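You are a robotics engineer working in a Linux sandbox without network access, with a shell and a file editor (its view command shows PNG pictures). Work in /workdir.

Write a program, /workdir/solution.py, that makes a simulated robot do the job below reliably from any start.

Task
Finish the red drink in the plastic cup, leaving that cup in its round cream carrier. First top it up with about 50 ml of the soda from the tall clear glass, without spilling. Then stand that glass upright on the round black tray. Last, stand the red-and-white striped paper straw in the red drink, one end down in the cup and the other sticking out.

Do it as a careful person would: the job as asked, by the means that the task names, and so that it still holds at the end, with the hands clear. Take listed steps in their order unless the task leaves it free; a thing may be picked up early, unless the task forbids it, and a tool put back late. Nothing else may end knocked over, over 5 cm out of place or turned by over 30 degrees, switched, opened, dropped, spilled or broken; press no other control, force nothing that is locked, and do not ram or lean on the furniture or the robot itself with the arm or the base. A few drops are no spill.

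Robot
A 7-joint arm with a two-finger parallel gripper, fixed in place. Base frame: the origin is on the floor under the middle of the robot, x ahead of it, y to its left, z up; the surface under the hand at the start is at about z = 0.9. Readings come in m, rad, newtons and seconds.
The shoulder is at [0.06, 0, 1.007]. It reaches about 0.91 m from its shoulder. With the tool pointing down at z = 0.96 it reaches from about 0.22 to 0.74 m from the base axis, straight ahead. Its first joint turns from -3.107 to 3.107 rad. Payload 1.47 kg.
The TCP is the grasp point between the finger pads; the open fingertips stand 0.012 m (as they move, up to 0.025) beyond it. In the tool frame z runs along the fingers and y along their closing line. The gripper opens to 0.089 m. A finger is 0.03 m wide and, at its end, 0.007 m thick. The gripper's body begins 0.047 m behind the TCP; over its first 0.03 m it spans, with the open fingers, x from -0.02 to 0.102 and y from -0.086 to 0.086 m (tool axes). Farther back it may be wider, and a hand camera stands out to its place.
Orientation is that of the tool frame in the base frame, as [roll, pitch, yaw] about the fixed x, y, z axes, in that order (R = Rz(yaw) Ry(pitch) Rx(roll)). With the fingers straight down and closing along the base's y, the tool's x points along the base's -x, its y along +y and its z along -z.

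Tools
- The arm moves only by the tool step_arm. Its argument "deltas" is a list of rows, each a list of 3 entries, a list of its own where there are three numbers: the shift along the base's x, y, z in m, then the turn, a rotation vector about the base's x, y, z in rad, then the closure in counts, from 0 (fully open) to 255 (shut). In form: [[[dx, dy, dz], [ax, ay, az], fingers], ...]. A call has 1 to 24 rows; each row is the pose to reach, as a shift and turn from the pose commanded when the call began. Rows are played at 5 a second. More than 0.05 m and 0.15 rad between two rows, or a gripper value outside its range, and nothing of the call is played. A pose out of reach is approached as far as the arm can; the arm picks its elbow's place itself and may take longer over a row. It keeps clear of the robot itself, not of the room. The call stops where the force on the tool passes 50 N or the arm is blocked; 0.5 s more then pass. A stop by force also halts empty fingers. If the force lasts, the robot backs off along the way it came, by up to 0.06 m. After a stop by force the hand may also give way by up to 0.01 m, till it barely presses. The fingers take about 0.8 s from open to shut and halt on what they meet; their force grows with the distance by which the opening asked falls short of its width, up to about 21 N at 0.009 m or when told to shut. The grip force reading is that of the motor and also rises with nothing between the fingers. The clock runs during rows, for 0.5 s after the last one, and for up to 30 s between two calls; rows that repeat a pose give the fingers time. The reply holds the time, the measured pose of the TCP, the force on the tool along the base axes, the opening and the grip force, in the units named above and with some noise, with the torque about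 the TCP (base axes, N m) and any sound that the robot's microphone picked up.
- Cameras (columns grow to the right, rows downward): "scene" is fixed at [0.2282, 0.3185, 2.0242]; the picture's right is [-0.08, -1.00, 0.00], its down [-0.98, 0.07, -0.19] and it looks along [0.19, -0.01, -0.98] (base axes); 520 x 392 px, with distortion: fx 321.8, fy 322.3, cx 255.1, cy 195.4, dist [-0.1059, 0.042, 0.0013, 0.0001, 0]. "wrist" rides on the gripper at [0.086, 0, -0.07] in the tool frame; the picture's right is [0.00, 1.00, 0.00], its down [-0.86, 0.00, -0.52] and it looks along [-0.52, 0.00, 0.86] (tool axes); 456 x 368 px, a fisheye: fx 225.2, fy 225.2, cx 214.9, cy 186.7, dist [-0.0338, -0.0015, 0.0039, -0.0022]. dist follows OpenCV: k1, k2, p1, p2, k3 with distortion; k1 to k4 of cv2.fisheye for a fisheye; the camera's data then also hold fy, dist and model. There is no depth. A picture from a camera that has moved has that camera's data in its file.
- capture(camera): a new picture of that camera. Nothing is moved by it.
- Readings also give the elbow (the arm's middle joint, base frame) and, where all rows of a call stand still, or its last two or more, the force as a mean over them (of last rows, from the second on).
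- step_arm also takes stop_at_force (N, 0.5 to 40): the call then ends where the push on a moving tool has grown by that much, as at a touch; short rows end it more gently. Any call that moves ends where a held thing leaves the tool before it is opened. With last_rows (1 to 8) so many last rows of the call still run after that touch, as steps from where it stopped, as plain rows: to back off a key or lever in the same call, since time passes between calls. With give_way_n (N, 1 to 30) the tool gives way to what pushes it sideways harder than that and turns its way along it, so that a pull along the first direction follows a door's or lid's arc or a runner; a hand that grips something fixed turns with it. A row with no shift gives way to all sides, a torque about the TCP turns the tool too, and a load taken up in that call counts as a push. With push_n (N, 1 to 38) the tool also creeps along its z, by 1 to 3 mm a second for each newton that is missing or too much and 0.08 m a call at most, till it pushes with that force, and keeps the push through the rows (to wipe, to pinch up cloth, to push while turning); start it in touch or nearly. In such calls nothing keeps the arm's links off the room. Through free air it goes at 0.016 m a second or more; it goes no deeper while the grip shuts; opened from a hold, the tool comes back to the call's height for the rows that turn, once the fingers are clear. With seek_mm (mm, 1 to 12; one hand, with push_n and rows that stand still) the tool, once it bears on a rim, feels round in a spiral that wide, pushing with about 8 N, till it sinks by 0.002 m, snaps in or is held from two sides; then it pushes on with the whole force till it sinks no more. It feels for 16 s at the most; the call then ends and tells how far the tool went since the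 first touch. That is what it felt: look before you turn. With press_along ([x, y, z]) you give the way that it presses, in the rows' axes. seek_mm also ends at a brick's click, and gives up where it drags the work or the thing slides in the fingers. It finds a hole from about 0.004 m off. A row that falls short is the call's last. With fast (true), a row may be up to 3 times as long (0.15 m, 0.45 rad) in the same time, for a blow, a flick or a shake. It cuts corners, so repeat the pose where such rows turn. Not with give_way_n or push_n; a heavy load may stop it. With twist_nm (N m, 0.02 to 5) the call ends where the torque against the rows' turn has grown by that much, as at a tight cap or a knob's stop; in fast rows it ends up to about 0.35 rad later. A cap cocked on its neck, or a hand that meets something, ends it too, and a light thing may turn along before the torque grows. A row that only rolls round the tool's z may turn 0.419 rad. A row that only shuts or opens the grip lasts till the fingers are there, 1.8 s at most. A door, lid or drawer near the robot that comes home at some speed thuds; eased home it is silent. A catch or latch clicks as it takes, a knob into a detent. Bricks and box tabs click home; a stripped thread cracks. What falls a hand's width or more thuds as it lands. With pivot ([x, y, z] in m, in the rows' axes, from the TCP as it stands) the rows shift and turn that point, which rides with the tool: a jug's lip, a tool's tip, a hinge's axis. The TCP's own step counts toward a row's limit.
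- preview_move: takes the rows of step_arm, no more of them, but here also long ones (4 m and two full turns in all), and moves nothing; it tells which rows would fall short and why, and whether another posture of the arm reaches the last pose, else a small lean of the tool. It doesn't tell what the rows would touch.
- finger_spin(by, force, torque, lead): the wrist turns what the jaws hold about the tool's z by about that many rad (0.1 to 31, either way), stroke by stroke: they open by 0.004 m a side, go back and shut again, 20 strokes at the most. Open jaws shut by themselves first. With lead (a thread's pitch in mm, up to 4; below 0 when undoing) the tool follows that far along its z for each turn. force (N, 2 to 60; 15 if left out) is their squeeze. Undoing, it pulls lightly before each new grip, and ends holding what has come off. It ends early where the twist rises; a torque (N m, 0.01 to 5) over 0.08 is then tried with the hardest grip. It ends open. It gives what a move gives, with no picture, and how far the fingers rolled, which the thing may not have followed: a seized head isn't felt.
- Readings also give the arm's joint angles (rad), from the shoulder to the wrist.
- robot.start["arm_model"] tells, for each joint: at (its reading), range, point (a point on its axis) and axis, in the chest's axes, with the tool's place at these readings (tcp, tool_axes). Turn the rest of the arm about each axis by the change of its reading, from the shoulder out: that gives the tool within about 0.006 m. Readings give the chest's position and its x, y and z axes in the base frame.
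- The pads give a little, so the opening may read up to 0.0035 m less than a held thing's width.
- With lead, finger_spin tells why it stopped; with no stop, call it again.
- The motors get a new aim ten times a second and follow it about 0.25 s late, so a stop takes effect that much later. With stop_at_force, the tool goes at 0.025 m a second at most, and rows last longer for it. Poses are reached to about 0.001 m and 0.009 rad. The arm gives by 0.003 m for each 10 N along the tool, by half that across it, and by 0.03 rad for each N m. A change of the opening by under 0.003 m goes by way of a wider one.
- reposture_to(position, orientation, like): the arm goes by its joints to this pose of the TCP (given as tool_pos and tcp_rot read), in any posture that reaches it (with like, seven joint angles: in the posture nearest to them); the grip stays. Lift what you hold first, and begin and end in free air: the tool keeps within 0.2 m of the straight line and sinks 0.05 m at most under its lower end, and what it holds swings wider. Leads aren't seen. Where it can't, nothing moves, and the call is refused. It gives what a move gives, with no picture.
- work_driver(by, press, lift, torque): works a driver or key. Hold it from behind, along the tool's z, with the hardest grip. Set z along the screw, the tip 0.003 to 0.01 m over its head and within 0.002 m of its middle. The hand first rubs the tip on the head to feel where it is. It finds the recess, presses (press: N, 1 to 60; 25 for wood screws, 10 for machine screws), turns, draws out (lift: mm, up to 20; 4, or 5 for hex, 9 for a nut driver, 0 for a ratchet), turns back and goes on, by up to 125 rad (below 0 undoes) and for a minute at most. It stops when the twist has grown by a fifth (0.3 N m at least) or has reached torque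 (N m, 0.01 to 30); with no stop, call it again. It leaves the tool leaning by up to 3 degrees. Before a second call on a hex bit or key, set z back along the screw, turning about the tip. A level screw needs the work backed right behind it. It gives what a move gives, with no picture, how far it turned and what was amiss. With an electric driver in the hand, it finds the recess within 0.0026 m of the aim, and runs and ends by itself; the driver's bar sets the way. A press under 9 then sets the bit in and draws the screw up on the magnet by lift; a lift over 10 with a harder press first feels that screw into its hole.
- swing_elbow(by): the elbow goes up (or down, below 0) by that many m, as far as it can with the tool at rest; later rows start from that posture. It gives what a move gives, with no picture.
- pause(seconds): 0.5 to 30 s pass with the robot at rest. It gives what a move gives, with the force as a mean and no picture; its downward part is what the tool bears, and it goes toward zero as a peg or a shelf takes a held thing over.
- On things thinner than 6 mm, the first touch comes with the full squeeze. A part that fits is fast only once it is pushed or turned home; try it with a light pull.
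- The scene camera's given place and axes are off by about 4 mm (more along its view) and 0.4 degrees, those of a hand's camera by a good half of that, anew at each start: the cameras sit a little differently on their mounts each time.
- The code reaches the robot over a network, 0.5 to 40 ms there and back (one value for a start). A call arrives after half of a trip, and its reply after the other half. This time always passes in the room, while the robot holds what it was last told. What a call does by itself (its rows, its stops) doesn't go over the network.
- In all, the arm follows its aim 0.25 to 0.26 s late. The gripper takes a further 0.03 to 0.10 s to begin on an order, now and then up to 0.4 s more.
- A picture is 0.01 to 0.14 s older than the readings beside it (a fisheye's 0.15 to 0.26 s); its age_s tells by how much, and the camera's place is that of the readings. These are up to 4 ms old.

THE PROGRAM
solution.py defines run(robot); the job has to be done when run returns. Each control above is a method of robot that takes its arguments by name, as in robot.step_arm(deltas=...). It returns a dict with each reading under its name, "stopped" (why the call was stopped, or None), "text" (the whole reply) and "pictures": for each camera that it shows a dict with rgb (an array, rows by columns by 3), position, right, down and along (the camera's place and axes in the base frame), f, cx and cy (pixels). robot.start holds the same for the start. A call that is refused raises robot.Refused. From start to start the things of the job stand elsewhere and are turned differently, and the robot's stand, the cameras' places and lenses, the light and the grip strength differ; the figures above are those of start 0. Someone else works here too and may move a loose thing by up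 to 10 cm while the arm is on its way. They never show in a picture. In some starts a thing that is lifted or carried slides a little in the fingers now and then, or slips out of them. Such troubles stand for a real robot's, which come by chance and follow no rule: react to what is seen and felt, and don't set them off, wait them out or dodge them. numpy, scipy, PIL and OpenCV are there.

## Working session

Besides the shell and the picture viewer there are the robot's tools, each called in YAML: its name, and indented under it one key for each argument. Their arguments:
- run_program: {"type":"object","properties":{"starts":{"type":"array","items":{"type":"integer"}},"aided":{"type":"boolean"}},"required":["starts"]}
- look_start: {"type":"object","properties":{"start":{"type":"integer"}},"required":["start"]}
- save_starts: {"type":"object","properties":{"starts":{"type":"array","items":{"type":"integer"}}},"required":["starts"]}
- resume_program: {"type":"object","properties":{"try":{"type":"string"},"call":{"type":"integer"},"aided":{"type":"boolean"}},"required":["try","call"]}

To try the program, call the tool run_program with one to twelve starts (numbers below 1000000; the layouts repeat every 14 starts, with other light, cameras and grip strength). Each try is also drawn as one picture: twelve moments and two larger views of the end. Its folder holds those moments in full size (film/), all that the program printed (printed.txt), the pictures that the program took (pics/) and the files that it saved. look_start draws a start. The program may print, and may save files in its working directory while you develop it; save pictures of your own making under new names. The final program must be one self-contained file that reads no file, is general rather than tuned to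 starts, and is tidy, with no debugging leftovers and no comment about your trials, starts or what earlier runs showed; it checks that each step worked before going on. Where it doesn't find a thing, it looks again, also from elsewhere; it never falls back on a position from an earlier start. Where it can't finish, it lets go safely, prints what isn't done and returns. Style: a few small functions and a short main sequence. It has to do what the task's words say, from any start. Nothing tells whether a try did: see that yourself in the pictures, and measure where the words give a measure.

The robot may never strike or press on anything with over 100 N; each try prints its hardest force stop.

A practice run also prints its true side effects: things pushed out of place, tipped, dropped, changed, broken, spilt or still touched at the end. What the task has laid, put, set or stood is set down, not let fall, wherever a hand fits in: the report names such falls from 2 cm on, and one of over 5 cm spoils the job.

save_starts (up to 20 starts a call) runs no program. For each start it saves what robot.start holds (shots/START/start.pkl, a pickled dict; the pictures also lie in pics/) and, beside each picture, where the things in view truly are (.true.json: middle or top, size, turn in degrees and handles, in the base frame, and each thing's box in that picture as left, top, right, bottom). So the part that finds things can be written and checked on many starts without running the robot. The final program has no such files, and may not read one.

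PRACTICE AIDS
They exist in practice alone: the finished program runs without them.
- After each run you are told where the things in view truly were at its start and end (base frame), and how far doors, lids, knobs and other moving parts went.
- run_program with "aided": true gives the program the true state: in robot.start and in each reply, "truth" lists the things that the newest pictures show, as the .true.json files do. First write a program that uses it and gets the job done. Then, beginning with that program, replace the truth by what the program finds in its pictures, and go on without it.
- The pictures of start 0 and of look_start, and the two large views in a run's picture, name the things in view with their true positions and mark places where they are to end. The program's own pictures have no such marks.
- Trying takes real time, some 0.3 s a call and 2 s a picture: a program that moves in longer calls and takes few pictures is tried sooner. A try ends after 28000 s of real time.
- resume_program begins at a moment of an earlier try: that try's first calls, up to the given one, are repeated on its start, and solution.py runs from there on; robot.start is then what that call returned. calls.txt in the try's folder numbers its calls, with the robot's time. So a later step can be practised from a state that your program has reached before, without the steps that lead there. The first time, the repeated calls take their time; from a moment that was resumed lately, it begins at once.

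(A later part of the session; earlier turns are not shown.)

```bash
cd /workdir && cmp main.py solution.py && wc -l solution.py && ls runs | tail -30 && ls runs/028_start126 && cat runs/028_start126/printed.txt
```

```text
1013 solution.py
026_start10
026_start114
026_start116
026_start12
026_start123
026_start13
026_start3
026_start5
026_start6
026_start7
027_start12
027_start123
027_start13
027_start2
027_start3
027_start4
027_start5
027_start6
028_start124
028_start125
028_start126
028_start127
028_start128
028_start129
028_start130
028_start131
028_start132
028_start133
028_start134
028_start135
calls.txt
film
film.png
pics
printed.txt
solution.py
top_up: the glass has not come up with the hand
about 65 ml of soda poured
straw_to_cup: the straw is not in the fingers
straw_to_cup: the arm stopped: stopped in row 10: the held thing left the tool; the commanded pose is now the measured one
done
```

```bash
cd /workdir && sed -n 1,520p solution.py
```

```text
"""Top up the red drink with soda, stand the glass on the tray, stand the straw in the drink."""
from contextlib import suppress
from itertools import cycle

import cv2
import numpy as np
from scipy.ndimage import gaussian_filter, gaussian_filter1d, map_coordinates
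from scipy.optimize import minimize
from scipy.spatial.transform import Rotation

# The things, in m; *_RIM and *_FLOOR are heights in the base frame.
COUNTER = 0.9
GLASS_H, GLASS_R = 0.15, 0.0305
CUP_R, CUP_RIM, CUP_FLOOR = 0.044, COUNTER + 0.064, COUNTER - 0.04
TRAY_R, TRAY_RIM, TRAY_FLOOR = 0.175, COUNTER + 0.025, COUNTER + 0.005
STRAW_L, STRAW_R, STRIPE = 0.197, 0.003, 0.009
SODA_ML, NEWTON_PER_ML = 50.0, 0.00981
# A glass of this weight (N) is full to the lip at this tilt; more tilt lets so many ml run out.
BRIM_WEIGHT, BRIM_TILT, ML_PER_RAD = 4.0, np.radians(73), 550.0

# The robot. HAND: spheres (x, y, z, radius) round the open hand, in tool axes.
SHOULDER, MAST = np.array([0.06, 0.0, 0.0]), np.array([-0.10, 0.17, 0.0])
OPENING = 0.089
HAND = np.array([[0, 0.052, 0, 0.018], [0, -0.052, 0, 0.018], [0, 0.062, -0.045, 0.025],
                 [0, -0.062, -0.045, 0.025], [0, 0.03, -0.085, 0.042], [0, -0.03, -0.085, 0.042],
                 [0, 0, -0.12, 0.056], [0, 0, -0.17, 0.052], [0, 0, -0.23, 0.055],
                 [0.086, 0, -0.075, 0.025]])
NARROW_HAND = np.vstack([HAND[:4] * [1, 0.6, 1, 1], HAND[4:]])
# Outline (y, z) of a finger's back while it holds the glass.
FINGER_BACK = [(0.039, 0.022), (0.043, 0.0), (0.05, -0.018), (0.06, -0.03), (0.073, -0.043),
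               (0.075, -0.06), (0.06, -0.09)]

# The holds. A "dip" is how far the fingers point below the level; the "stub" is the straw's short end.
GLASS_DIP, GLASS_HOLD, GLASS_AHEAD, GLASS_LIFT = np.radians(13), 0.068, 0.004, 0.035
STRAW_STUB, STRAW_DEPTH, ENTRY_LEAN, REST_LEAN = 0.04, 0.022, np.radians(48), np.radians(26)
HIGH = COUNTER + 0.27
UP = np.array([0.0, 0.0, 1.0])


class Trouble(Exception):
    """A step did not work out."""


class Setback(Trouble):
    """Trouble that a fresh try is unlikely to cure."""


# ---------------------------------------------------------------- geometry

def level(angle):
    return np.stack([np.cos(angle), np.sin(angle), np.zeros_like(angle)], -1)


def turn(rotvec):
    return Rotation.from_rotvec(rotvec).as_matrix()


def rotvec(matrix):
    return Rotation.from_matrix(matrix).as_rotvec()


def wrap(angle):
    return (angle + np.pi) % (2 * np.pi) - np.pi


def at_height(point, z):
    return np.array([point[0], point[1], z])


def apart(a, b):
    return np.linalg.norm((a - b)[..., :2], axis=-1)


def bearing(point):
    return np.arctan2(point[1] - SHOULDER[1], point[0] - SHOULDER[0])


def slant(p, R):
    """How far the hand's heading is turned from straight away from the shoulder."""
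    x, y, _ = R[:, 0] + R[:, 2]
    return wrap(np.arctan2(y, x) - bearing(p))


def tool_axes(heading, dip):
    """Fingers along the heading and dipped, the camera's side up and ahead."""
    z = np.cos(dip) * level(heading) - np.sin(dip) * UP
    x = np.sin(dip) * level(heading) + np.cos(dip) * UP
    return np.column_stack([x, np.cross(z, x), z])


def grid(*axes):
    return np.stack(np.meshgrid(*axes), -1).reshape(-1, len(axes))


def circle(n):
    return level(np.linspace(0, 2 * np.pi, n, endpoint=False))


# ---------------------------------------------------------------- the arm

class Chain:
    """The arm's kinematics, to judge poses before going there."""

    def __init__(self, start):
        model, axes = start["arm_model"], np.array(start["chest axes"]).T
        self.zero, (self.low, self.high) = np.array(model["at"]), np.array(model["range"]).T
        self.points = np.array(model["point"] + [model["tcp"]]) @ axes.T + start["chest position"]
        self.axes = np.array(model["axis"]) @ axes.T
        self.tool = axes @ np.array(model["tool_axes"]).T

    def forward(self, q):
        R, points, axes = np.eye(3), [self.points[0]], []
        for i, step in enumerate(turn(self.axes * (q - self.zero)[:, None])):
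            axes.append(R @ self.axes[i])
            R = R @ step
            points.append(points[-1] + R @ (self.points[i + 1] - self.points[i]))
        return np.array(points), np.array(axes), R @ self.tool

    def posture(self, p, R):
        """Joint angles with the elbow on top, or None if the pose is out of reach."""
        swing = slant(p, R)
        flat = np.sign(swing) * np.hypot(R[0, 2], R[1, 2])
        q = np.array([bearing(p) - 0.3 * flat, 0.3, 0, 1.9, 1.7 * flat, 1.2, -0.5 * swing - 1.8 * flat])
        for _ in range(40):
            points, axes, now = self.forward(q)
            error = np.r_[p - points[7], 0.3 * rotvec(R @ now.T)]
            if np.linalg.norm(error) < 5e-4:
                return q
            J = np.vstack([np.cross(axes, points[7] - points[:7]).T, 0.3 * axes.T])
            J[:, 2] = 0
            step = J.T @ np.linalg.solve(J @ J.T + 1e-4 * np.eye(6), error)
            q = np.clip(q + step * min(1, 0.4 / np.abs(step).max()), self.low, self.high)
        return None

    def within_reach(self, p, R):
        """The point itself, or drawn in toward the shoulder as far as need be."""
        for point in p - np.outer(np.arange(0, 0.2, 0.02), level(bearing(p))):
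            q = self.posture(point, R)
            if q is not None and q[3] > 0.3:
                return point
        return p

    def ease(self, p, R, obstacles, hand):
        """Up to 1 for a pose with room to spare, below 0 for one that is impossible."""
        q = self.posture(p, R)
        if q is None:
            return -9.0
        points = self.forward(q)[0]
        centres = np.vstack([p + hand[:, :3] @ R.T, np.linspace(points[3], points[4], 6)])
        radii = np.r_[hand[:, 3], np.linspace(0.1, 0.07, 6)]
        gaps = [np.hypot(np.maximum(apart(centres, spot) - radius, 0), np.maximum(centres[:, 2] - top, 0))
                for spot, radius, top in obstacles + [(MAST, 0.03, 9.0)]]
        joint_room = min((q - self.low).min(), (self.high - q).min(), abs(q[5]) - 0.2, q[3] - 0.4)
        return min(1.0, (np.array(gaps) - radii).min() / 0.025, joint_room / 0.4)


class Arm:
    """Moves to absolute poses, grips, weighs and takes pictures."""

    def __init__(self, robot):
        self.robot, self.state, self.chain = robot, robot.start, Chain(robot.start)
        self.aim, self.closure = self.pose(), 0

    def pose(self):
        return np.array(self.state["tool_pos"]), Rotation.from_euler("xyz", self.state["tcp_rot"]).as_matrix()

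    def width(self):
        return self.state["grip_width"]

    def order(self, control, **arguments):
        """Use a control of the robot; after a refusal, find out where the arm has got to."""
        try:
            self.state = control(**arguments)
        except self.robot.Refused:
            self.state = self.robot.pause(seconds=0.5)
            self.aim = self.pose()
            raise

    def play(self, poses, **options):
        """One call of up to 24 rows; returns why it stopped early, if it did."""
        p0, R0 = self.aim
        rows = [[(p - p0).tolist(), rotvec(R @ R0.T).tolist(), self.closure] for p, R in poses]
        self.order(self.robot.step_arm, deltas=rows, **options)
        (p, R), (goal, axes) = self.pose(), poses[-1]
        short = np.linalg.norm(p - goal) > 0.012 or np.linalg.norm(rotvec(R @ axes.T)) > 0.07
        stop = self.state["stopped"] or ("it fell short" if short else None)
        self.aim = (p, R) if stop else (goal, axes)
        return stop

    def follow(self, poses):
        for i in range(0, len(poses), 24):
            stop = self.play(poses[i:i + 24])
            if stop:
                raise Trouble(f"the arm stopped: {stop}")

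    def split(self, p, R):
        """The move to a pose as a swing round the shoulder, and the shift and twist that are then left."""
        p0, R0 = self.aim
        swing = bearing(p) - bearing(p0)
        back = turn(-swing * UP)
        return swing, back @ (p - SHOULDER) - (p0 - SHOULDER), rotvec(back @ R @ R0.T)

    def between(self, p, R, share):
        (p0, R0), (swing, shift, twist) = self.aim, self.split(p, R)
        swung = turn(share * swing * UP)
        return SHOULDER + swung @ (p0 - SHOULDER + share * shift), swung @ turn(share * twist) @ R0

    def way(self, p, R, pace=0.025):
        """Rows that start and stop smoothly, at most `pace` apart."""
        swing, shift, twist = self.split(p, R)
        length = np.linalg.norm(shift) + abs(swing) * max(apart(p, SHOULDER), apart(self.aim[0], SHOULDER))
        n = int(np.ceil(1.6 * max(length / pace, (abs(swing) + np.linalg.norm(twist)) / 0.12) - 0.01))
        return [self.between(p, R, share) for share in (1 - np.cos(np.linspace(0, np.pi, n + 1))) / 2]

    def move(self, p, R, pace=0.025):
        self.follow(self.way(p, R, pace)[1:])

    def shift(self, by, pace=0.015):
        self.move(self.aim[0] + by, self.aim[1], pace)

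    def rise(self, z):
        p, R = self.aim
        if p[2] < z - 0.005:
            self.move(self.chain.within_reach(at_height(p, z), R), R)

    def fly(self, p, R):
        """With an empty hand: pass high over everything, take the planned posture and come down."""
        self.rise(HIGH)
        over = self.chain.within_reach(at_height(p, max(p[2], HIGH)), R)
        q = self.chain.posture(over, R)
        if q is None:
            raise Trouble("a pose is out of reach")
        if np.abs(q - self.state["joint angles"]).max() > 0.6:
            with suppress(self.robot.Refused):
                angles = Rotation.from_matrix(R).as_euler("xyz")
                self.order(self.robot.reposture_to, position=over.tolist(), orientation=angles.tolist(),
                           like=q.tolist())
                self.aim = self.pose()
        self.move(over, R)
        self.move(p, R)

    def feel(self, poses, force):
        """Follow the rows slowly until something bears on the tool; tells whether it did."""
        return any(self.play(poses[i:i + 24], stop_at_force=force) for i in range(0, len(poses), 24))

    def touch_down(self, depth):
        p, R = self.aim
        return self.feel([(p - d * UP, R) for d in np.arange(0.001, depth, 0.001)], 3.0)

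    def grip(self, opening):
        self.closure = int(round(255 * (1 - opening / OPENING)))
        self.play([self.aim] * 2)

    def wait(self, seconds):
        """Stand still for that time, anew if the call is broken off."""
        try:
            self.state = self.robot.pause(seconds=seconds)
        except self.robot.Refused:
            self.state = self.robot.pause(seconds=seconds)
        return self.state

    def weigh(self, seconds):
        """The load on the tool in N, as a mean over that time."""
        parts = int(np.ceil(seconds / 30))
        return -np.mean([self.wait(seconds / parts)["mean force"][2] for _ in range(parts)])

    def look(self, camera="wrist"):
        self.wait(0.5)
        return View(self.robot.capture(camera=camera)["pictures"][camera])


# ---------------------------------------------------------------- seeing

class View:
    """A picture (logarithm of its colours) and the way into it from the base frame."""

    def __init__(self, picture):
        self.image = np.log(picture["rgb"].astype(np.float32) + 10)
        self.position = np.array(picture["position"])
        self.axes = np.array([picture["right"], picture["down"], picture["along"]])
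        self.focal, self.centre = [picture["f"], picture["fy"]], [picture["cx"], picture["cy"]]
        self.dist, self.fisheye = picture["dist"], picture["model"] == "fisheye"

    def pixels(self, points):
        x, y, z = np.moveaxis((points - self.position) @ self.axes.T, -1, 0)
        k = self.dist
        if self.fisheye:
            r = np.hypot(x, y) + 1e-9
            angle = np.arctan2(r, z)
            scale = angle * np.polyval([k[3], k[2], k[1], k[0], 1], np.minimum(angle, 1.4) ** 2) / r
            u, v = x * scale, y * scale
        else:
            x, y = x / z, y / z
            r2 = x * x + y * y
            scale = np.polyval([k[4], k[1], k[0], 1], r2)
            u = x * scale + 2 * k[2] * x * y + k[3] * (r2 + 2 * x * x)
            v = y * scale + 2 * k[3] * x * y + k[2] * (r2 + 2 * y * y)
        return np.stack([u, v], -1) * self.focal + self.centre

    def sample(self, layer, points):
        return map_coordinates(layer, np.moveaxis(self.pixels(points), -1, 0)[::-1], order=1)


class Plan:
    """A view redrawn from above for one height: the whole reach, or closely round a spot."""

    def __init__(self, view, z, near, cell):
        middle, half = (np.array([0.4, 0.05]), 0.8) if near is None else (near, 0.2)
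        steps = np.arange(-half, half, cell)
        x, y = np.meshgrid(middle[0] + steps, middle[1] + steps)
        self.points, self.cell = np.dstack([x, y, np.full_like(x, z)]), cell
        uv = view.pixels(self.points).astype(np.float32)
        self.seen = ((uv > 1) & (uv < np.array(view.image.shape[1::-1]) - 2)).all(2)
        self.image = cv2.remap(view.image, uv, None, cv2.INTER_CUBIC, borderMode=cv2.BORDER_REPLICATE)
        self.grey = self.image.mean(2)

    def beside(self, layer, offset):
        matrix = np.c_[np.eye(2), offset[:2] / self.cell]
        return cv2.warpAffine(layer, matrix, layer.shape[::-1], flags=cv2.INTER_LINEAR | cv2.WARP_INVERSE_MAP,
                              borderMode=cv2.BORDER_REPLICATE)

    def blur(self, layer, size):
        return cv2.GaussianBlur(layer, (0, 0), size / self.cell)

    def best(self, score, least):
        """Index of the best cell ahead and within the arm's reach, or None if none scores enough."""
        reach = apart(self.points, SHOULDER)
        score = np.where(self.seen & (self.points[..., 0] > 0) & (reach > 0.17) & (reach < 0.95), score, -9)
        index = np.unravel_index(score.argmax(), score.shape)
        return index if score[index] >= least else None

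    def spot(self, score, least):
        index = self.best(score, least)
        return index and at_height(self.points[index], 0.0)


def find_cup(view, near=None):
    """The middle of a red disc; from close by, a pink one will do."""
    plan = Plan(view, CUP_RIM - 0.027, near, 0.003 if near is None else 0.001)
    tint = plan.image[..., 0] - plan.image[..., 1]
    tint -= np.median(tint[plan.seen])
    full = 1.2 if near is None else np.clip(plan.blur(tint, 0.01)[plan.seen].max(), 0.2, 1.2)
    red = np.clip((tint / full - 0.33) / 0.67, 0, 1)
    score = np.mean([plan.beside(red, 0.015 * u) - plan.beside(red, 0.052 * u) for u in circle(16)], 0)
    spot = plan.spot(score, 0.5)
    if spot is None:
        return None
    return at_height(plan.points[(red > 0.6) & (apart(plan.points, spot) < 0.06)].mean(0), 0.0)


def find_glass(view, near=None):
    """The middle of a thin dark ring at the rim's height, with plain counter round it."""
    plan = Plan(view, COUNTER + GLASS_H, near, 0.0015 if near is None else 0.001)
    blue, score = plan.image[..., 2].copy(), 0
    for u in circle(32)[:16]:
        flanks = [np.maximum(plan.beside(blue, 0.0035 * v), plan.beside(blue, 0.006 * v)) for v in (u, -u)]
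        line = np.clip((np.minimum(*flanks) - blue) / 0.15, -0.5, 1)
        score = score + (plan.beside(line, GLASS_R * u) + plan.beside(line, -GLASS_R * u)) / 32
    busy = np.clip(np.abs(plan.blur(plan.grey, 0.002) - plan.blur(plan.grey, 0.005)) / 0.05, 0, 1)
    score -= 0.5 * np.mean([plan.beside(busy, 0.05 * u) for u in circle(16)], 0)
    return plan.spot(plan.blur(score, 0.0008), 0.3)


def find_tray(view):
    """The middle of a dark disc of the tray's size."""
    plan = Plan(view, TRAY_RIM - 0.005, None, 0.004)
    rings = [[plan.beside(plan.grey, (TRAY_R + d) * u) for u in circle(32)] for d in (0.012, -0.01, -0.055)]
    score = np.clip((np.array(rings[0]) - np.maximum(rings[1], rings[2])) / 0.5, -0.3, 1).mean(0)
    return plan.spot(plan.blur(score, 0.004), 0.43)


def redness(image):
    return image @ np.float32([1, -2, 1])


def find_straw(view, near=None):
    """Middle and direction (x, y, angle) of a thin red line of the straw's length on something plain."""
    plan = Plan(view, COUNTER + STRAW_R, near, 0.003 if near is None else 0.0015)
    red, half = plan.blur(redness(plan.image), 0.002), int(STRAW_L / 2 / plan.cell)
    directions, scores = circle(120)[:60], []
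    for u in directions:
        across = 0.01 * np.cross(UP, u)
        flanks = plan.beside(red, across), plan.beside(red, -across)
        greys = plan.beside(plan.grey, 1.4 * across), plan.beside(plan.grey, -1.4 * across)
        line = red - (flanks[0] + flanks[1]) / 2 - np.abs(flanks[0] - flanks[1]) / 2
        plain = plan.seen & (np.abs(greys[0] - greys[1]) < 0.4) & (np.minimum(*greys) > 3.3)
        kernel = np.zeros((2 * half + 1,) * 2, np.float32)
        kernel[tuple(np.rint(half + np.outer(u[1::-1], np.arange(-half, half + 1))).astype(int))] = 1
        scores.append(cv2.filter2D(np.clip(line / 0.08, -0.5, 1) * plain, -1, kernel / kernel.sum()))
    index = plan.best(np.max(scores, 0), 0.55 if near is None else 0.4)
    return index and trace_straw(view, plan.points[index], directions[np.argmax([s[index] for s in scores])])


def trace_straw(view, middle, along):
    """Refine a straw's line and its ends."""
    s, t, across = np.arange(-0.13, 0.13, 0.001), np.arange(-0.012, 0.0121, 0.0005), np.cross(UP, along)
    strip = view.sample(redness(view.image), middle + s[:, None, None] * along + t[:, None] * across)
    strip = gaussian_filter(strip - np.median(strip, 1, keepdims=True), (3, 2))
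    core = np.abs(s) < 0.07
    slope, offset = np.polyfit(s[core], t[strip[core].argmax(1)], 1)
    profile = map_coordinates(strip, [np.arange(len(s)), (slope * s + offset - t[0]) / 0.0005], order=1)
    profile = np.minimum(profile, 0.7 * np.median(profile[core]))
    centre = s[np.convolve(profile, np.ones(int(STRAW_L / 0.001) + 4), "same").argmax()]
    x, y, _ = middle + centre * along + (slope * centre + offset) * across
    return np.array([x, y, np.arctan2(along[1], along[0]) + slope])


def rim_in_view(view, rim, leeway):
    """Whether a thin dark ring runs where the glass's rim should be, as far as the ground behind it is light."""
    grey, u, steps = gaussian_filter(view.image.mean(2), 0.8), circle(72), np.arange(-leeway, leeway + 1e-4, 0.001)
    points = rim + grid(steps, steps, [-0.003, 0, 0.003])[:, None] + GLASS_R * u
    across = np.cross(np.cross(UP, u), points - view.position)
    across *= 0.003 / np.linalg.norm(across, axis=-1, keepdims=True)
    flank = np.minimum(view.sample(grey, points + across), view.sample(grey, points - across))
    line, light = np.clip((flank - view.sample(grey, points)) / 0.15, -0.5, 1), flank > np.percentile(grey, 85) - 0.8
    score = ((line * light).sum(1) / np.maximum(light.sum(1), 30)).max()
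    return score > 0.33


def fit_rim(view, R, rim, expected, changes):
    """Fit the rim of the glass in the fingers, trying the expected fit and those changes to it.

    A fit is a shift from `rim` along R's axes (ahead, left, up) and a forward lean; None if no rim is there."""
    grey = view.image.mean(2)
    dark = np.clip(gaussian_filter(grey, 5) - gaussian_filter(grey, 1.2), -0.3, 0.5)
    ring, scale = GLASS_R * circle(72), np.array([1, 1, 1, 20])

    def score(v):
        x, y, z, a = (expected + np.atleast_2d(v) * scale).T[..., None]
        local = np.stack([x + ring[:, 0] * np.cos(a), y + ring[:, 1], z - ring[:, 0] * np.sin(a)], -1)
        return view.sample(dark, rim + local @ R.T).mean(1) - np.minimum(2 * np.linalg.norm(v, axis=-1), 0.03)

    seeds = changes / scale
    fits = [minimize(lambda v: -score(v)[0], seed, method="Nelder-Mead", bounds=np.c_[seed - 0.003, seed + 0.003],
                     options=dict(initial_simplex=seed + 0.001 * np.eye(5, 4), xatol=3e-5))
            for seed in [np.zeros(4), *seeds[np.argsort(-score(seeds))[:4]]]]
    fit = min(fits, key=lambda f: f.fun)
    return expected + fit.x * scale if -fit.fun > 0.12 else None


def drink_in_view(view, cup):
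    """Whether the red drink lies where the cup is taken to be."""
    points = at_height(cup, CUP_RIM - 0.027) + 0.018 * circle(24)
    points = points[np.linalg.norm(view.pixels(points) - view.centre, axis=1) < 0.9 * view.focal[0]]
    return len(points) == 0 or np.mean(view.sample(view.image[..., 0] - view.image[..., 1], points) > 0.4) > 0.6


def stripes(view, origins, directions, s, leeway, contrast):
    """Of many lines, the one with the most evenly spaced red stripes: its index, their strength and their end."""
    red = view.sample(view.image[..., 0] - view.image[..., 1], origins[:, None] + s[:, None] * directions[:, None])
    waves = np.clip((red - gaussian_filter1d(red, 0.004 / (s[1] - s[0]))) / contrast, -1, 1)
    carriers = np.exp(2j * np.pi * s[:, None] / (STRIPE * np.arange(1 - leeway, 1 + leeway, 0.01)))
    spectra = waves @ carriers / len(s)
    line, k = np.unravel_index(np.abs(spectra).argmax(), spectra.shape)
    strength = abs(spectra[line, k])
    match = waves[line] * np.real(carriers[:, k] / spectra[line, k]) * strength
    return line, strength, s[np.cumsum(match - 0.2).argmax()]


def fit_straw(view, p, R):
    """Side offset, angle and stub of a straw that runs between the fingertips of that pose, or None."""
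    sides, angles = grid(np.arange(-0.012, 0.0121, 0.001), np.radians(np.arange(-66, 55, 1.5))).T
    origins = p + STRAW_DEPTH * R[:, 2] + np.outer(sides, R[:, 1])
    directions = np.outer(np.cos(angles), R[:, 0]) - np.outer(np.sin(angles), R[:, 2])
    line, strength, end = stripes(view, origins, directions, np.arange(-0.1, 0.085, 0.0005), 0.35, 0.25)
    return (sides[line], angles[line], end) if strength > 0.1 and end > -0.06 else None


def straw_in_cup(view, cup):
    """Direction and lean of a striped straw that rises out of the cup at its rim, or None."""
    places, turns, leans = np.radians(grid(range(0, 360, 3), range(-24, 25, 6), range(18, 67, 4))).T
    origins = at_height(cup, CUP_RIM) + (CUP_R - 0.008) * level(places)
    directions = np.sin(leans)[:, None] * level(places + turns) + np.outer(np.cos(leans), UP)
    line, strength, _ = stripes(view, origins, directions, np.arange(0, 0.072, 0.001), 0.1, 0.05)
    return (places[line], leans[line]) if strength > 0.45 else None


# ---------------------------------------------------------------- finding and planning

class Job:
    """What is known of the things and how far the work has come."""

    def __init__(self, robot):
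        self.arm = Arm(robot)
        self.cup = self.tray = self.glass = self.straw = None
        self.hold = self.full_weight = self.pinch = None
        self.side, self.straw_taken, self.lookouts = 1, False, cycle((-0.6, 0.7, 0.0, 1.1, -0.3, 0.35))

    def obstacles(self, *names):
        """Upright cylinders: middle, radius and top."""
        things = dict(cup=(self.cup, CUP_R, CUP_RIM), tray=(self.tray, TRAY_R, TRAY_RIM),
                      glass=(self.glass, GLASS_R + 0.003, TRAY_FLOOR + GLASS_H))
        return [things[name] for name in names]

    def choose(self, poses_for, headings, obstacles, hand=HAND):
        """The heading whose poses have most room, earlier ones preferred, and that room."""
        things = self.obstacles(*obstacles)
        rooms = [min(self.arm.chain.ease(p, R, things, hand) for p, R in poses_for(h)) for h in headings]
        best = int(np.argmax(np.array(rooms) - 0.01 * np.arange(len(rooms))))
        return headings[best], rooms[best]

    def highest_on_way(self, p, R, margin, obstacles):
        """The top of the highest thing that the TCP passes within that margin on its way to a pose."""
        way = np.array([point for point, _ in self.arm.way(p, R)])
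        return max([COUNTER] + [top for spot, radius, top in self.obstacles(*obstacles)
                                if apart(way, spot).min() < radius + margin])


def slants(spot, *sides):
    """Headings for coming at a spot slantwise, where the wrist is high and free to roll."""
    return bearing(spot) + np.outer(sides, np.radians([50, 43, 57, 36, 64, 29, 72, 22, 80, 15])).ravel()


def search(job, finder, name):
    """Look for a thing with both cameras, with the arm in one place after another."""
    for _ in range(6):
        angle = next(job.lookouts)
        job.arm.fly(at_height(SHOULDER + 0.45 * level(angle), HIGH + 0.08), tool_axes(angle + 0.3, np.radians(70)))
        for camera in ("scene", "wrist"):
            found = finder(job.arm.look(camera))
```

```bash
cd /workdir && sed -n 520,1013p solution.py
```

```text
            found = finder(job.arm.look(camera))
            if found is not None:
                return found
    raise Setback(f"the {name} is nowhere to be seen")


def look_closely(job, finder, spot, name):
    """Find a thing exactly with the hand's camera over it, following it if it has been moved."""
    if spot is None:
        spot = search(job, finder, name)
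    for _ in range(4):
        for dip in np.radians([55, 42, 30]):
            poses = lambda h: [(at_height(spot - 0.05 * level(h), HIGH), tool_axes(h, dip))]
            heading, room = job.choose(poses, slants(spot, job.side, -job.side), [])
            if room > 0.3:
                break
        job.arm.fly(*poses(heading)[0])
        seen, spot = spot, finder(job.arm.look(), spot)
        if spot is None:
            spot = search(job, finder, name)
        elif apart(seen, spot) < 0.03:
            return spot
    raise Trouble(f"the {name} cannot be made out from close by")


def survey(job):
    """Find roughly where the things are."""
    view = job.arm.look("scene")
    job.cup, job.tray, job.glass, job.straw = find_cup(view), find_tray(view), find_glass(view), find_straw(view)
    if job.tray is None:
        job.tray = search(job, find_tray, "tray")


# ---------------------------------------------------------------- the glass

class Hold:
    """Where the glass sits in the fingers: its rim ahead of and above the TCP, and the hand's dip."""

    def __init__(self):
        self.rim, self.dip, self.bias = np.array([GLASS_AHEAD, 0, GLASS_HOLD]), GLASS_DIP, np.zeros(4)

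    def measure(self, arm, view, changes):
        p, R = arm.pose()
        R = R @ tool_axes(0, self.dip).T
        return fit_rim(view, R, p + R @ self.rim, self.bias, changes)

    def calibrate(self, arm):
        """See how the freshly gripped glass appears to the hand's camera; tells whether it is gripped well."""
        steps = np.arange(-0.009, 0.0091, 0.001)
        self.bias = self.measure(arm, arm.look(), grid(steps, steps[4:-4], steps, [-0.03, 0, 0.03]))
        return self.bias is not None and np.abs(self.bias[:2]).max() < 0.011 and 0.055 < arm.width() < 0.068

    def update(self, arm):
        """Follow any sliding of the glass in the fingers; returns the view used."""
        view = arm.look()
        if arm.width() < 0.05:
            raise Trouble("the glass has left the fingers")
        heights = np.arange(0.01, GLASS_HOLD + 0.004, 0.001) - self.rim[2]
        fit = self.measure(arm, view, grid(np.linspace(-0.012, 0.012, 25), [0], heights, np.linspace(-0.18, 0.18, 13)))
        change = np.zeros(4) if fit is None else (fit - self.bias) * [1, 0, 1, 1]
        if np.linalg.norm(change[:3]) > 0.003 or abs(change[3]) > 0.04:
            self.rim = turn([0, -change[3], 0]) @ (self.rim + change[:3])
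            self.dip -= change[3]
        return view

    def insist_firm(self):
        if self.rim[2] < 0.038 or abs(self.dip - GLASS_DIP) > 0.25:
            raise Trouble("the glass has slid too far in the fingers")

    def pose(self, foot, heading):
        """The tool's pose that has the glass upright with its foot there."""
        return foot + GLASS_H * UP - turn(heading * UP) @ self.rim, tool_axes(heading, self.dip)

    def pour_pose(self, cup, heading, side, tilt):
        """The glass tilted toward the cup, its lip as low over the cup's middle as there is room for."""
        toward, roll = level(heading - side * np.pi / 2), turn(side * tilt * level(heading))
        R = roll @ tool_axes(heading, self.dip)
        lip = roll @ (turn(heading * UP) @ self.rim + GLASS_R * toward)
        p = cup - np.interp(tilt, [0, 0.95], [0.085, 0.009]) * toward - lip
        wall = p + lip - np.outer(np.linspace(0, GLASS_H, 16), roll @ UP)
        finger = p + np.array([[x, side * y, z] for x in (-0.017, 0, 0.017) for y, z in FINGER_BACK]) @ R.T
        hull = np.vstack([wall, finger])
        floor = np.interp(apart(hull, cup), [CUP_R + 0.007, CUP_R + 0.025], [CUP_RIM + 0.011, COUNTER + 0.025])
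        return p + UP * max((floor - hull[:, 2]).max(), COUNTER + GLASS_LIFT - wall[-1, 2]), R


def stand_off(heading):
    return -0.15 * level(heading) + 0.06 * UP


def stand_heading(job, spot, side):
    """The best heading for taking or leaving the glass at a spot, and its room."""
    def poses(heading):
        p, R = Hold().pose(at_height(spot, COUNTER), heading)
        return [(p + share * stand_off(heading), R) for share in (0, 0.5, 1)]
    return job.choose(poses, slants(spot, side), ["cup", "tray"])


def pour_heading(job, side):
    poses = lambda heading: [Hold().pour_pose(job.cup, heading, side, tilt) for tilt in (0, 1.45)]
    return job.choose(poses, slants(job.cup, side), ["tray"])


def choose_side(job):
    """The hand keeps to one side of the glass from taking it to leaving it."""
    def room(side):
        plans = stand_heading(job, job.glass, side), pour_heading(job, side), stand_heading(job, job.tray, side)
        return min(room for _, room in plans)
    job.side = 1 if room(1) > room(-1) - 0.2 else -1


def glass_stands(job, p, R, floor, leeway):
    """Whether the glass stands upright in its place, seen from that pose or else from higher up."""
    for lift in (0.0, 0.09):
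        job.arm.move(p + lift * UP, R)
        if rim_in_view(job.arm.look(), at_height(job.glass, floor + GLASS_H), leeway):
            return True
    return False


def take_glass(job):
    """Close in on the glass by short steps, looking before each, then grip and lift it."""
    arm, hold = job.arm, Hold()
    job.glass = look_closely(job, find_glass, job.glass, "glass")
    choose_side(job)
    heading, room = stand_heading(job, job.glass, job.side)
    if room < 0:
        raise Trouble("there is no room for the hand at the glass")
    p, R = hold.pose(at_height(job.glass, COUNTER), heading)
    arm.fly(p + stand_off(heading), R)
    for share in (1.0, 0.8, 0.6, 0.42, 0.24):
        if not glass_stands(job, p + share * stand_off(heading), R, COUNTER, 0.009):
            raise Trouble("the glass has been moved")
    arm.move(p, R, pace=0.012)
    arm.grip(0)
    if not hold.calibrate(arm):
        raise Trouble("the glass is not gripped well")
    job.hold = hold
    arm.shift(GLASS_LIFT * UP, pace=0.01)
    hold.update(arm)
    if arm.weigh(1) < 1.5:
        raise Trouble("the glass has not come up with the hand")


def room_for_glass(job, spot):
    """Whether the glass could be left on the counter there, and be taken again."""
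    if job.straw is None or apart(spot, job.cup) < 0.14 or apart(spot, job.tray) < TRAY_R + 0.05:
        return False
    straw = job.straw + np.outer(np.linspace(-0.5, 0.5, 9) * STRAW_L, level(job.straw[2]))
    return apart(spot, straw).min() > 0.05 and stand_heading(job, spot, job.side)[1] > 0.3


def carry_glass(job, spot, heading):
    """Carry the glass upright and low to a spot, by short legs that end at any touch."""
    arm, hold = job.arm, job.hold
    for _ in range(30):
        here, (goal, axes) = at_height(arm.aim[0], 0.0), hold.pose(spot, heading)
        if apart(here, goal) < 0.02:
            return
        if spot is not job.glass and room_for_glass(job, here):
            job.glass = here
            hold.insist_firm()
        p, R = arm.between(goal, axes, 1 / np.ceil(apart(here, goal) / 0.08))
        foot = max(job.highest_on_way(p, R, 0.055, ["cup", "tray"]) + 0.018, COUNTER + GLASS_LIFT)
        height = foot + GLASS_H - hold.rim[2]
        if arm.aim[0][2] < height - 0.005:
            arm.rise(height)
        else:
            arm.feel(arm.way(at_height(p, arm.aim[0][2]), R)[1:], 2.5)
        hold.update(arm)
    raise Trouble("the glass cannot be brought to its place")


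def set_glass_down(job, spot, floor):
    """Stand the held glass at a spot and draw the hand away; tells whether it stays upright."""
    arm, hold = job.arm, job.hold
    heading = stand_heading(job, spot, job.side)[0]
    carry_glass(job, spot, heading)
    arm.move(*hold.pose(at_height(spot, floor + 0.015), heading), pace=0.008)
    if not arm.touch_down(0.04):
        raise Trouble("the glass finds nothing to stand on")
    arm.grip(OPENING)
    job.hold, job.glass = None, spot
    arm.shift(0.55 * stand_off(heading))
    return glass_stands(job, *arm.aim, floor, 0.045)


class Pour:
    """Tilts the held glass over the cup and tells by its weight how much has run out."""

    def __init__(self, job):
        self.job, self.heading, self.tilt = job, pour_heading(job, job.side)[0], 0.0

    def pose(self, tilt):
        return self.job.hold.pour_pose(self.job.cup, self.heading, self.job.side, tilt)

    def tilt_to(self, goal, step):
        angles = np.linspace(self.tilt, goal, int(abs(goal - self.tilt) / step) + 2)
        self.job.arm.move(*self.pose(self.tilt), pace=0.002)
        self.tilt = goal
        self.job.arm.follow([self.pose(angle) for angle in angles[1:]])

    def check_hold(self):
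        view = self.job.hold.update(self.job.arm)
        self.job.hold.insist_firm()
        return view

    def tilt_on(self, ml):
        """Tilt on by as much as lets that amount run out, too slowly to slosh."""
        if self.tilt > 1.6:
            raise Setback("no more soda comes out")
        self.tilt_to(self.tilt + ml / ML_PER_RAD, 0.001)

    def poured(self, seconds):
        return (self.job.full_weight - self.job.arm.weigh(seconds)) / NEWTON_PER_ML

    def start_flow(self, before):
        """Creep up to the tilt at which the soda runs, so that it starts with drips that can settle."""
        self.check_hold()
        self.tilt_to(np.radians(55), 0.05)
        if not drink_in_view(self.check_hold(), self.job.cup):
            raise Trouble("the cup is not under the glass")
        lacking = (BRIM_WEIGHT - self.job.full_weight) / NEWTON_PER_ML + before
        self.tilt_to(BRIM_TILT + (lacking - 20) / ML_PER_RAD, 0.005)
        enough = min(before + 12, SODA_ML - 5)
        for check in cycle((True, False, False, False)):
            if check:
                self.check_hold()
            if self.poured(12) > enough and self.poured(20) > enough:
                return
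            self.tilt_on(2.3)

    def finish(self):
        """Pour what is missing in small portions, weighing with care in between."""
        while (missing := SODA_ML - self.poured(90)) > 5:
            amount = missing - 1 if missing > 12 else 4
            portions = int(np.ceil(amount / 8))
            for _ in range(portions):
                self.check_hold()
                self.tilt_on(amount / portions)
                self.job.arm.wait(7)


def top_up(job):
    arm = job.arm
    job.cup = look_closely(job, find_cup, job.cup, "cup")
    take_glass(job)
    pour = Pour(job)
    carry_glass(job, pour.pose(0)[0], pour.heading)
    arm.move(*pour.pose(0), pace=0.01)
    if job.full_weight is None:
        job.full_weight, poured = arm.weigh(120), 0.0
    else:
        poured = pour.poured(90)
    if poured < SODA_ML - 7:
        try:
            pour.start_flow(poured)
            pour.finish()
        finally:
            pour.tilt_to(0.0, 0.05)
        job.hold.update(arm)
        poured = pour.poured(60)
    print(f"about {poured:.0f} ml of soda poured")
    if poured < SODA_ML - 11:
        raise Trouble("too little soda has come out")


def glass_to_tray(job):
    arm = job.arm
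    if job.hold is None:
        take_glass(job)
    for _ in range(4):
        seen = find_tray(arm.look("scene"))
        job.tray = job.tray if seen is None else seen
        if apart(arm.aim[0], job.tray) < 0.03:
            break
        carry_glass(job, job.tray, stand_heading(job, job.tray, job.side)[0])
    if not set_glass_down(job, job.tray, TRAY_FLOOR):
        raise Trouble("the glass is not seen upright on the tray")


# ---------------------------------------------------------------- the straw

def lying_pose(middle, heading, angle=0.0, stub=STRAW_STUB):
    """The tool's pose that has the straw level, its middle there and its stub toward the heading."""
    R = tool_axes(heading, np.pi / 2 + angle)
    return middle + (STRAW_L / 2 - stub) * level(heading) - STRAW_DEPTH * R[:, 2], R


def upright_pose(spot, heading, lean=0.0, angle=0.0, stub=STRAW_STUB):
    """The pose that has the straw upright on a spot, or leaning across it to the near side."""
    dip = 2 * max(lean - REST_LEAN, 0.0)
    roll = -np.sign(wrap(heading - bearing(spot))) * lean * tool_axes(heading, dip)[:, 2]
    R = turn(roll) @ tool_axes(heading, max(angle, dip))
    along = np.cos(angle) * R[:, 0] - np.sin(angle) * R[:, 2]
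    foot = spot - 0.045 * along[2] * at_height(along, 0.0)
    return foot + (STRAW_L - stub) * along - STRAW_DEPTH * R[:, 2], R


def clear_spot(job):
    """Free counter between the cup and the tray, within easy reach."""
    return at_height(SHOULDER + 0.56 * level(bearing(job.cup + (job.tray - job.cup) / 3)), COUNTER + STRAW_R)


def plan_pinch(job, middle):
    """Heading and angle for a pinch near an end of the straw, with the fingers as upright as the reach allows."""
    ends = sorted(job.straw[2] + np.array([0, np.pi]), key=lambda h: abs(wrap(h - bearing(middle))))
    ends = [h for h in ends if apart(middle + STRAW_L / 2 * level(h), job.cup) > CUP_R + 0.02]
    for obstacles in (["cup", "glass", "tray"], ["cup", "glass"]):
        for angle in np.radians([0, 15, -15, 30, -30]):
            poses = lambda h: [lying_pose(middle + lift * UP, h, angle) for lift in (0, 0.04)]
            heading, room = job.choose(poses, ends, obstacles, NARROW_HAND)
            if room > 0.1:
                return heading, angle
    raise Setback("there is no room for the hand at the straw")


def check_pinch(job):
    """Measure how the straw sits in the fingers, and insist that it sits square."""
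    arm = job.arm
    fit = fit_straw(arm.look(), *arm.pose())
    if not 0.003 < arm.width() < 0.01:
        raise Trouble("the straw is not in the fingers")
    if fit:
        job.pinch = fit[1], max(fit[2], 0.01)
    if not fit or abs(job.pinch[0]) > np.radians(11) or abs(job.pinch[1] - STRAW_STUB) > 0.022:
        raise Trouble("the straw does not sit square in the fingers")


def hover_over_straw(job):
    """Bring the half-open fingers over the straw near an end; returns the straw's angle to them."""
    arm = job.arm
    job.straw = look_closely(job, find_straw, job.straw, "straw")
    middle = at_height(job.straw, COUNTER + STRAW_R)
    heading, angle = plan_pinch(job, middle)
    p, R = lying_pose(middle, heading, angle)
    arm.grip(0.03)
    arm.fly(p + 0.04 * UP, R)
    for _ in range(3):
        fit = fit_straw(arm.look(), p, R)
        if fit is None:
            break
        side, angle, stub = fit
        p = p + side * R[:, 1] + (stub - STRAW_STUB) * level(heading)
        arm.move(p + 0.04 * UP, R, pace=0.015)
        if abs(stub - STRAW_STUB) < 0.015:
            return angle
    raise Trouble("the straw has been moved")


def take_straw(job):
    arm, angle = job.arm, hover_over_straw(job)
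    if arm.touch_down(0.055):
        arm.shift(0.001 * UP)
    arm.grip(0.001)
    job.pinch, job.straw_taken = (angle, STRAW_STUB), True
    arm.shift(0.04 * UP, pace=0.01)
    check_pinch(job)


def carry_straw(job, middle, heading):
    """Carry the straw level and low, so that it falls softly if it slips, but over all that is in the way."""
    arm = job.arm
    p, R = lying_pose(middle, heading, *job.pinch)
    height = max(job.highest_on_way(p, R, 0.19, ["glass"]), CUP_RIM) + 0.055
    arm.rise(height)
    halfway = at_height(arm.between(p, R, 0.5)[0], height)
    half_turned = tool_axes(bearing(halfway) + (slant(*arm.aim) + slant(p, R)) / 2, np.pi / 2 + job.pinch[0])
    arm.move(arm.chain.within_reach(halfway, half_turned), half_turned)
    arm.move(at_height(p, height), R)


def lay_straw_down(job):
    """Lay the held straw on free counter, where it can be pinched afresh."""
    arm, middle = job.arm, clear_spot(job)
    if arm.aim[1][2, 2] > -0.4:
        arm.rise(CUP_RIM + STRAW_L)
        arm.move(at_height(middle, arm.aim[0][2]), arm.aim[1])
    poses = lambda h: [lying_pose(middle + 0.035 * UP, h, *job.pinch)]
    heading = job.choose(poses, slants(middle, 1, -1), ["cup", "glass", "tray"], NARROW_HAND)[0]
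    carry_straw(job, middle, heading)
    arm.move(*poses(heading)[0])
    arm.touch_down(0.05)
    arm.grip(0.03)
    job.straw = middle


def bring_straw(job, heading):
    """Bring the straw over the cup aslant and foot first: upright, it could drop through the gap beside the cup."""
    spot = clear_spot(job)
    first_heading = heading + bearing(spot) - bearing(job.cup)
    carry_straw(job, spot, first_heading)
    for place, h in ((spot, first_heading), (job.cup, heading)):
        check_pinch(job)
        job.arm.move(*upright_pose(at_height(place, CUP_RIM + 0.02), h, ENTRY_LEAN, *job.pinch), pace=0.02)
    check_pinch(job)


def stand_straw(job, heading):
    """Raise the straw upright in the cup's mouth, lower it to the bottom, lean it to the rim and let go."""
    arm, end = job.arm, at_height(job.cup, CUP_FLOOR + 0.02)
    arm.follow([upright_pose(at_height(job.cup, z), heading, lean, *job.pinch)
                for z, lean in np.linspace([CUP_RIM + 0.02, ENTRY_LEAN], [CUP_RIM - 0.025, 0], 20)])
    p, R = upright_pose(end, heading, 0.0, *job.pinch)
    arm.move(p, R, pace=0.008)
    if not arm.touch_down(0.035):
        raise Trouble("the straw does not find the bottom of the cup")
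    end = end + arm.aim[0] - p + 0.003 * UP
    arm.follow([upright_pose(end, heading, lean, *job.pinch) for lean in np.linspace(0, REST_LEAN, 18)])
    arm.grip(0.04)
    job.pinch, job.straw = None, job.cup
    arm.shift(-0.06 * arm.aim[1][:, 2])


def push_straw_up(job, direction):
    """With an open finger, raise a straw that is caught aslant in the cup, so that it slides to the bottom."""
    heading = direction - np.sign(wrap(direction - bearing(job.cup))) * np.pi / 2
    out, ahead = level(direction), level(heading)
    job.arm.fly(at_height(job.cup + 0.09 * out - 0.055 * ahead, CUP_RIM + 0.035), tool_axes(heading, 0.1))
    for by in (0.06 * ahead, -0.115 * out, 0.085 * out, -0.07 * ahead):
        job.arm.shift(by, pace=0.008)


def straw_stands(job, heading):
    """Whether the straw stands in the cup, seen from close by and helped if need be; ends with the hand clear."""
    arm, R = job.arm, tool_axes(heading, np.radians(18))
    p = at_height(job.cup - 0.03 * level(bearing(job.cup)) - 0.08 * level(heading), COUNTER + 0.18)
    arm.rise(HIGH)
    arm.grip(OPENING)
    for _ in range(3):
        arm.fly(arm.chain.within_reach(p, R), R)
        seen = straw_in_cup(arm.look(), job.cup)
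        arm.rise(HIGH)
        if seen is None or seen[1] < np.radians(40):
            return seen is not None
        push_straw_up(job, seen[0])
    raise Setback("the straw is caught aslant in the cup")


def straw_to_cup(job):
    job.cup = look_closely(job, find_cup, job.cup, "cup")
    poses = lambda h: [upright_pose(at_height(job.cup, z), h, lean)
                       for z, lean in ((CUP_RIM + 0.02, ENTRY_LEAN), (CUP_RIM, 0.0), (CUP_FLOOR, REST_LEAN))]
    side = np.sign(bearing(job.tray) - bearing(job.cup))
    heading = job.choose(poses, slants(job.cup, side, -side), ["tray", "glass"])[0]
    if job.straw_taken and straw_stands(job, heading):
        return
    take_straw(job)
    bring_straw(job, heading)
    stand_straw(job, heading)
    if not straw_stands(job, heading):
        raise Setback("the straw does not stand in the cup")


# ---------------------------------------------------------------- the sequence

def let_go(job):
    """Set down whatever is in the hand, and lift the hand clear."""
    arm = job.arm
    if job.hold and arm.width() > 0.05:
        set_glass_down(job, job.glass, COUNTER)
    elif job.pinch and arm.width() > 0.003:
        lay_straw_down(job)
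    elif job.pinch:
        job.straw = arm.aim[0]
    job.hold = job.pinch = None
    arm.grip(OPENING if arm.width() > 0.045 else 0.03)
    arm.rise(HIGH)
    arm.grip(OPENING)


def attempt(job, step, tries=40):
    """Do a step, starting it afresh with an empty hand after trouble; tells whether it worked."""
    while tries > 0:
        try:
            step(job)
            return True
        except (Trouble, job.arm.robot.Refused) as trouble:
            print(f"{step.__name__}: {trouble}")
            tries -= 10 if isinstance(trouble, Setback) else 1
            if step is not let_go and not attempt(job, let_go, 4):
                break
    return False


def run(robot):
    job = Job(robot)
    steps = [(survey, "find the things"), (top_up, "top up the drink"),
             (glass_to_tray, "stand the glass on the tray"), (straw_to_cup, "stand the straw in the drink")]
    for i, (step, _) in enumerate(steps):
        if not attempt(job, step):
            print("not done:", "; ".join(what for _, what in steps[i:]))
            return
    print("done")
```

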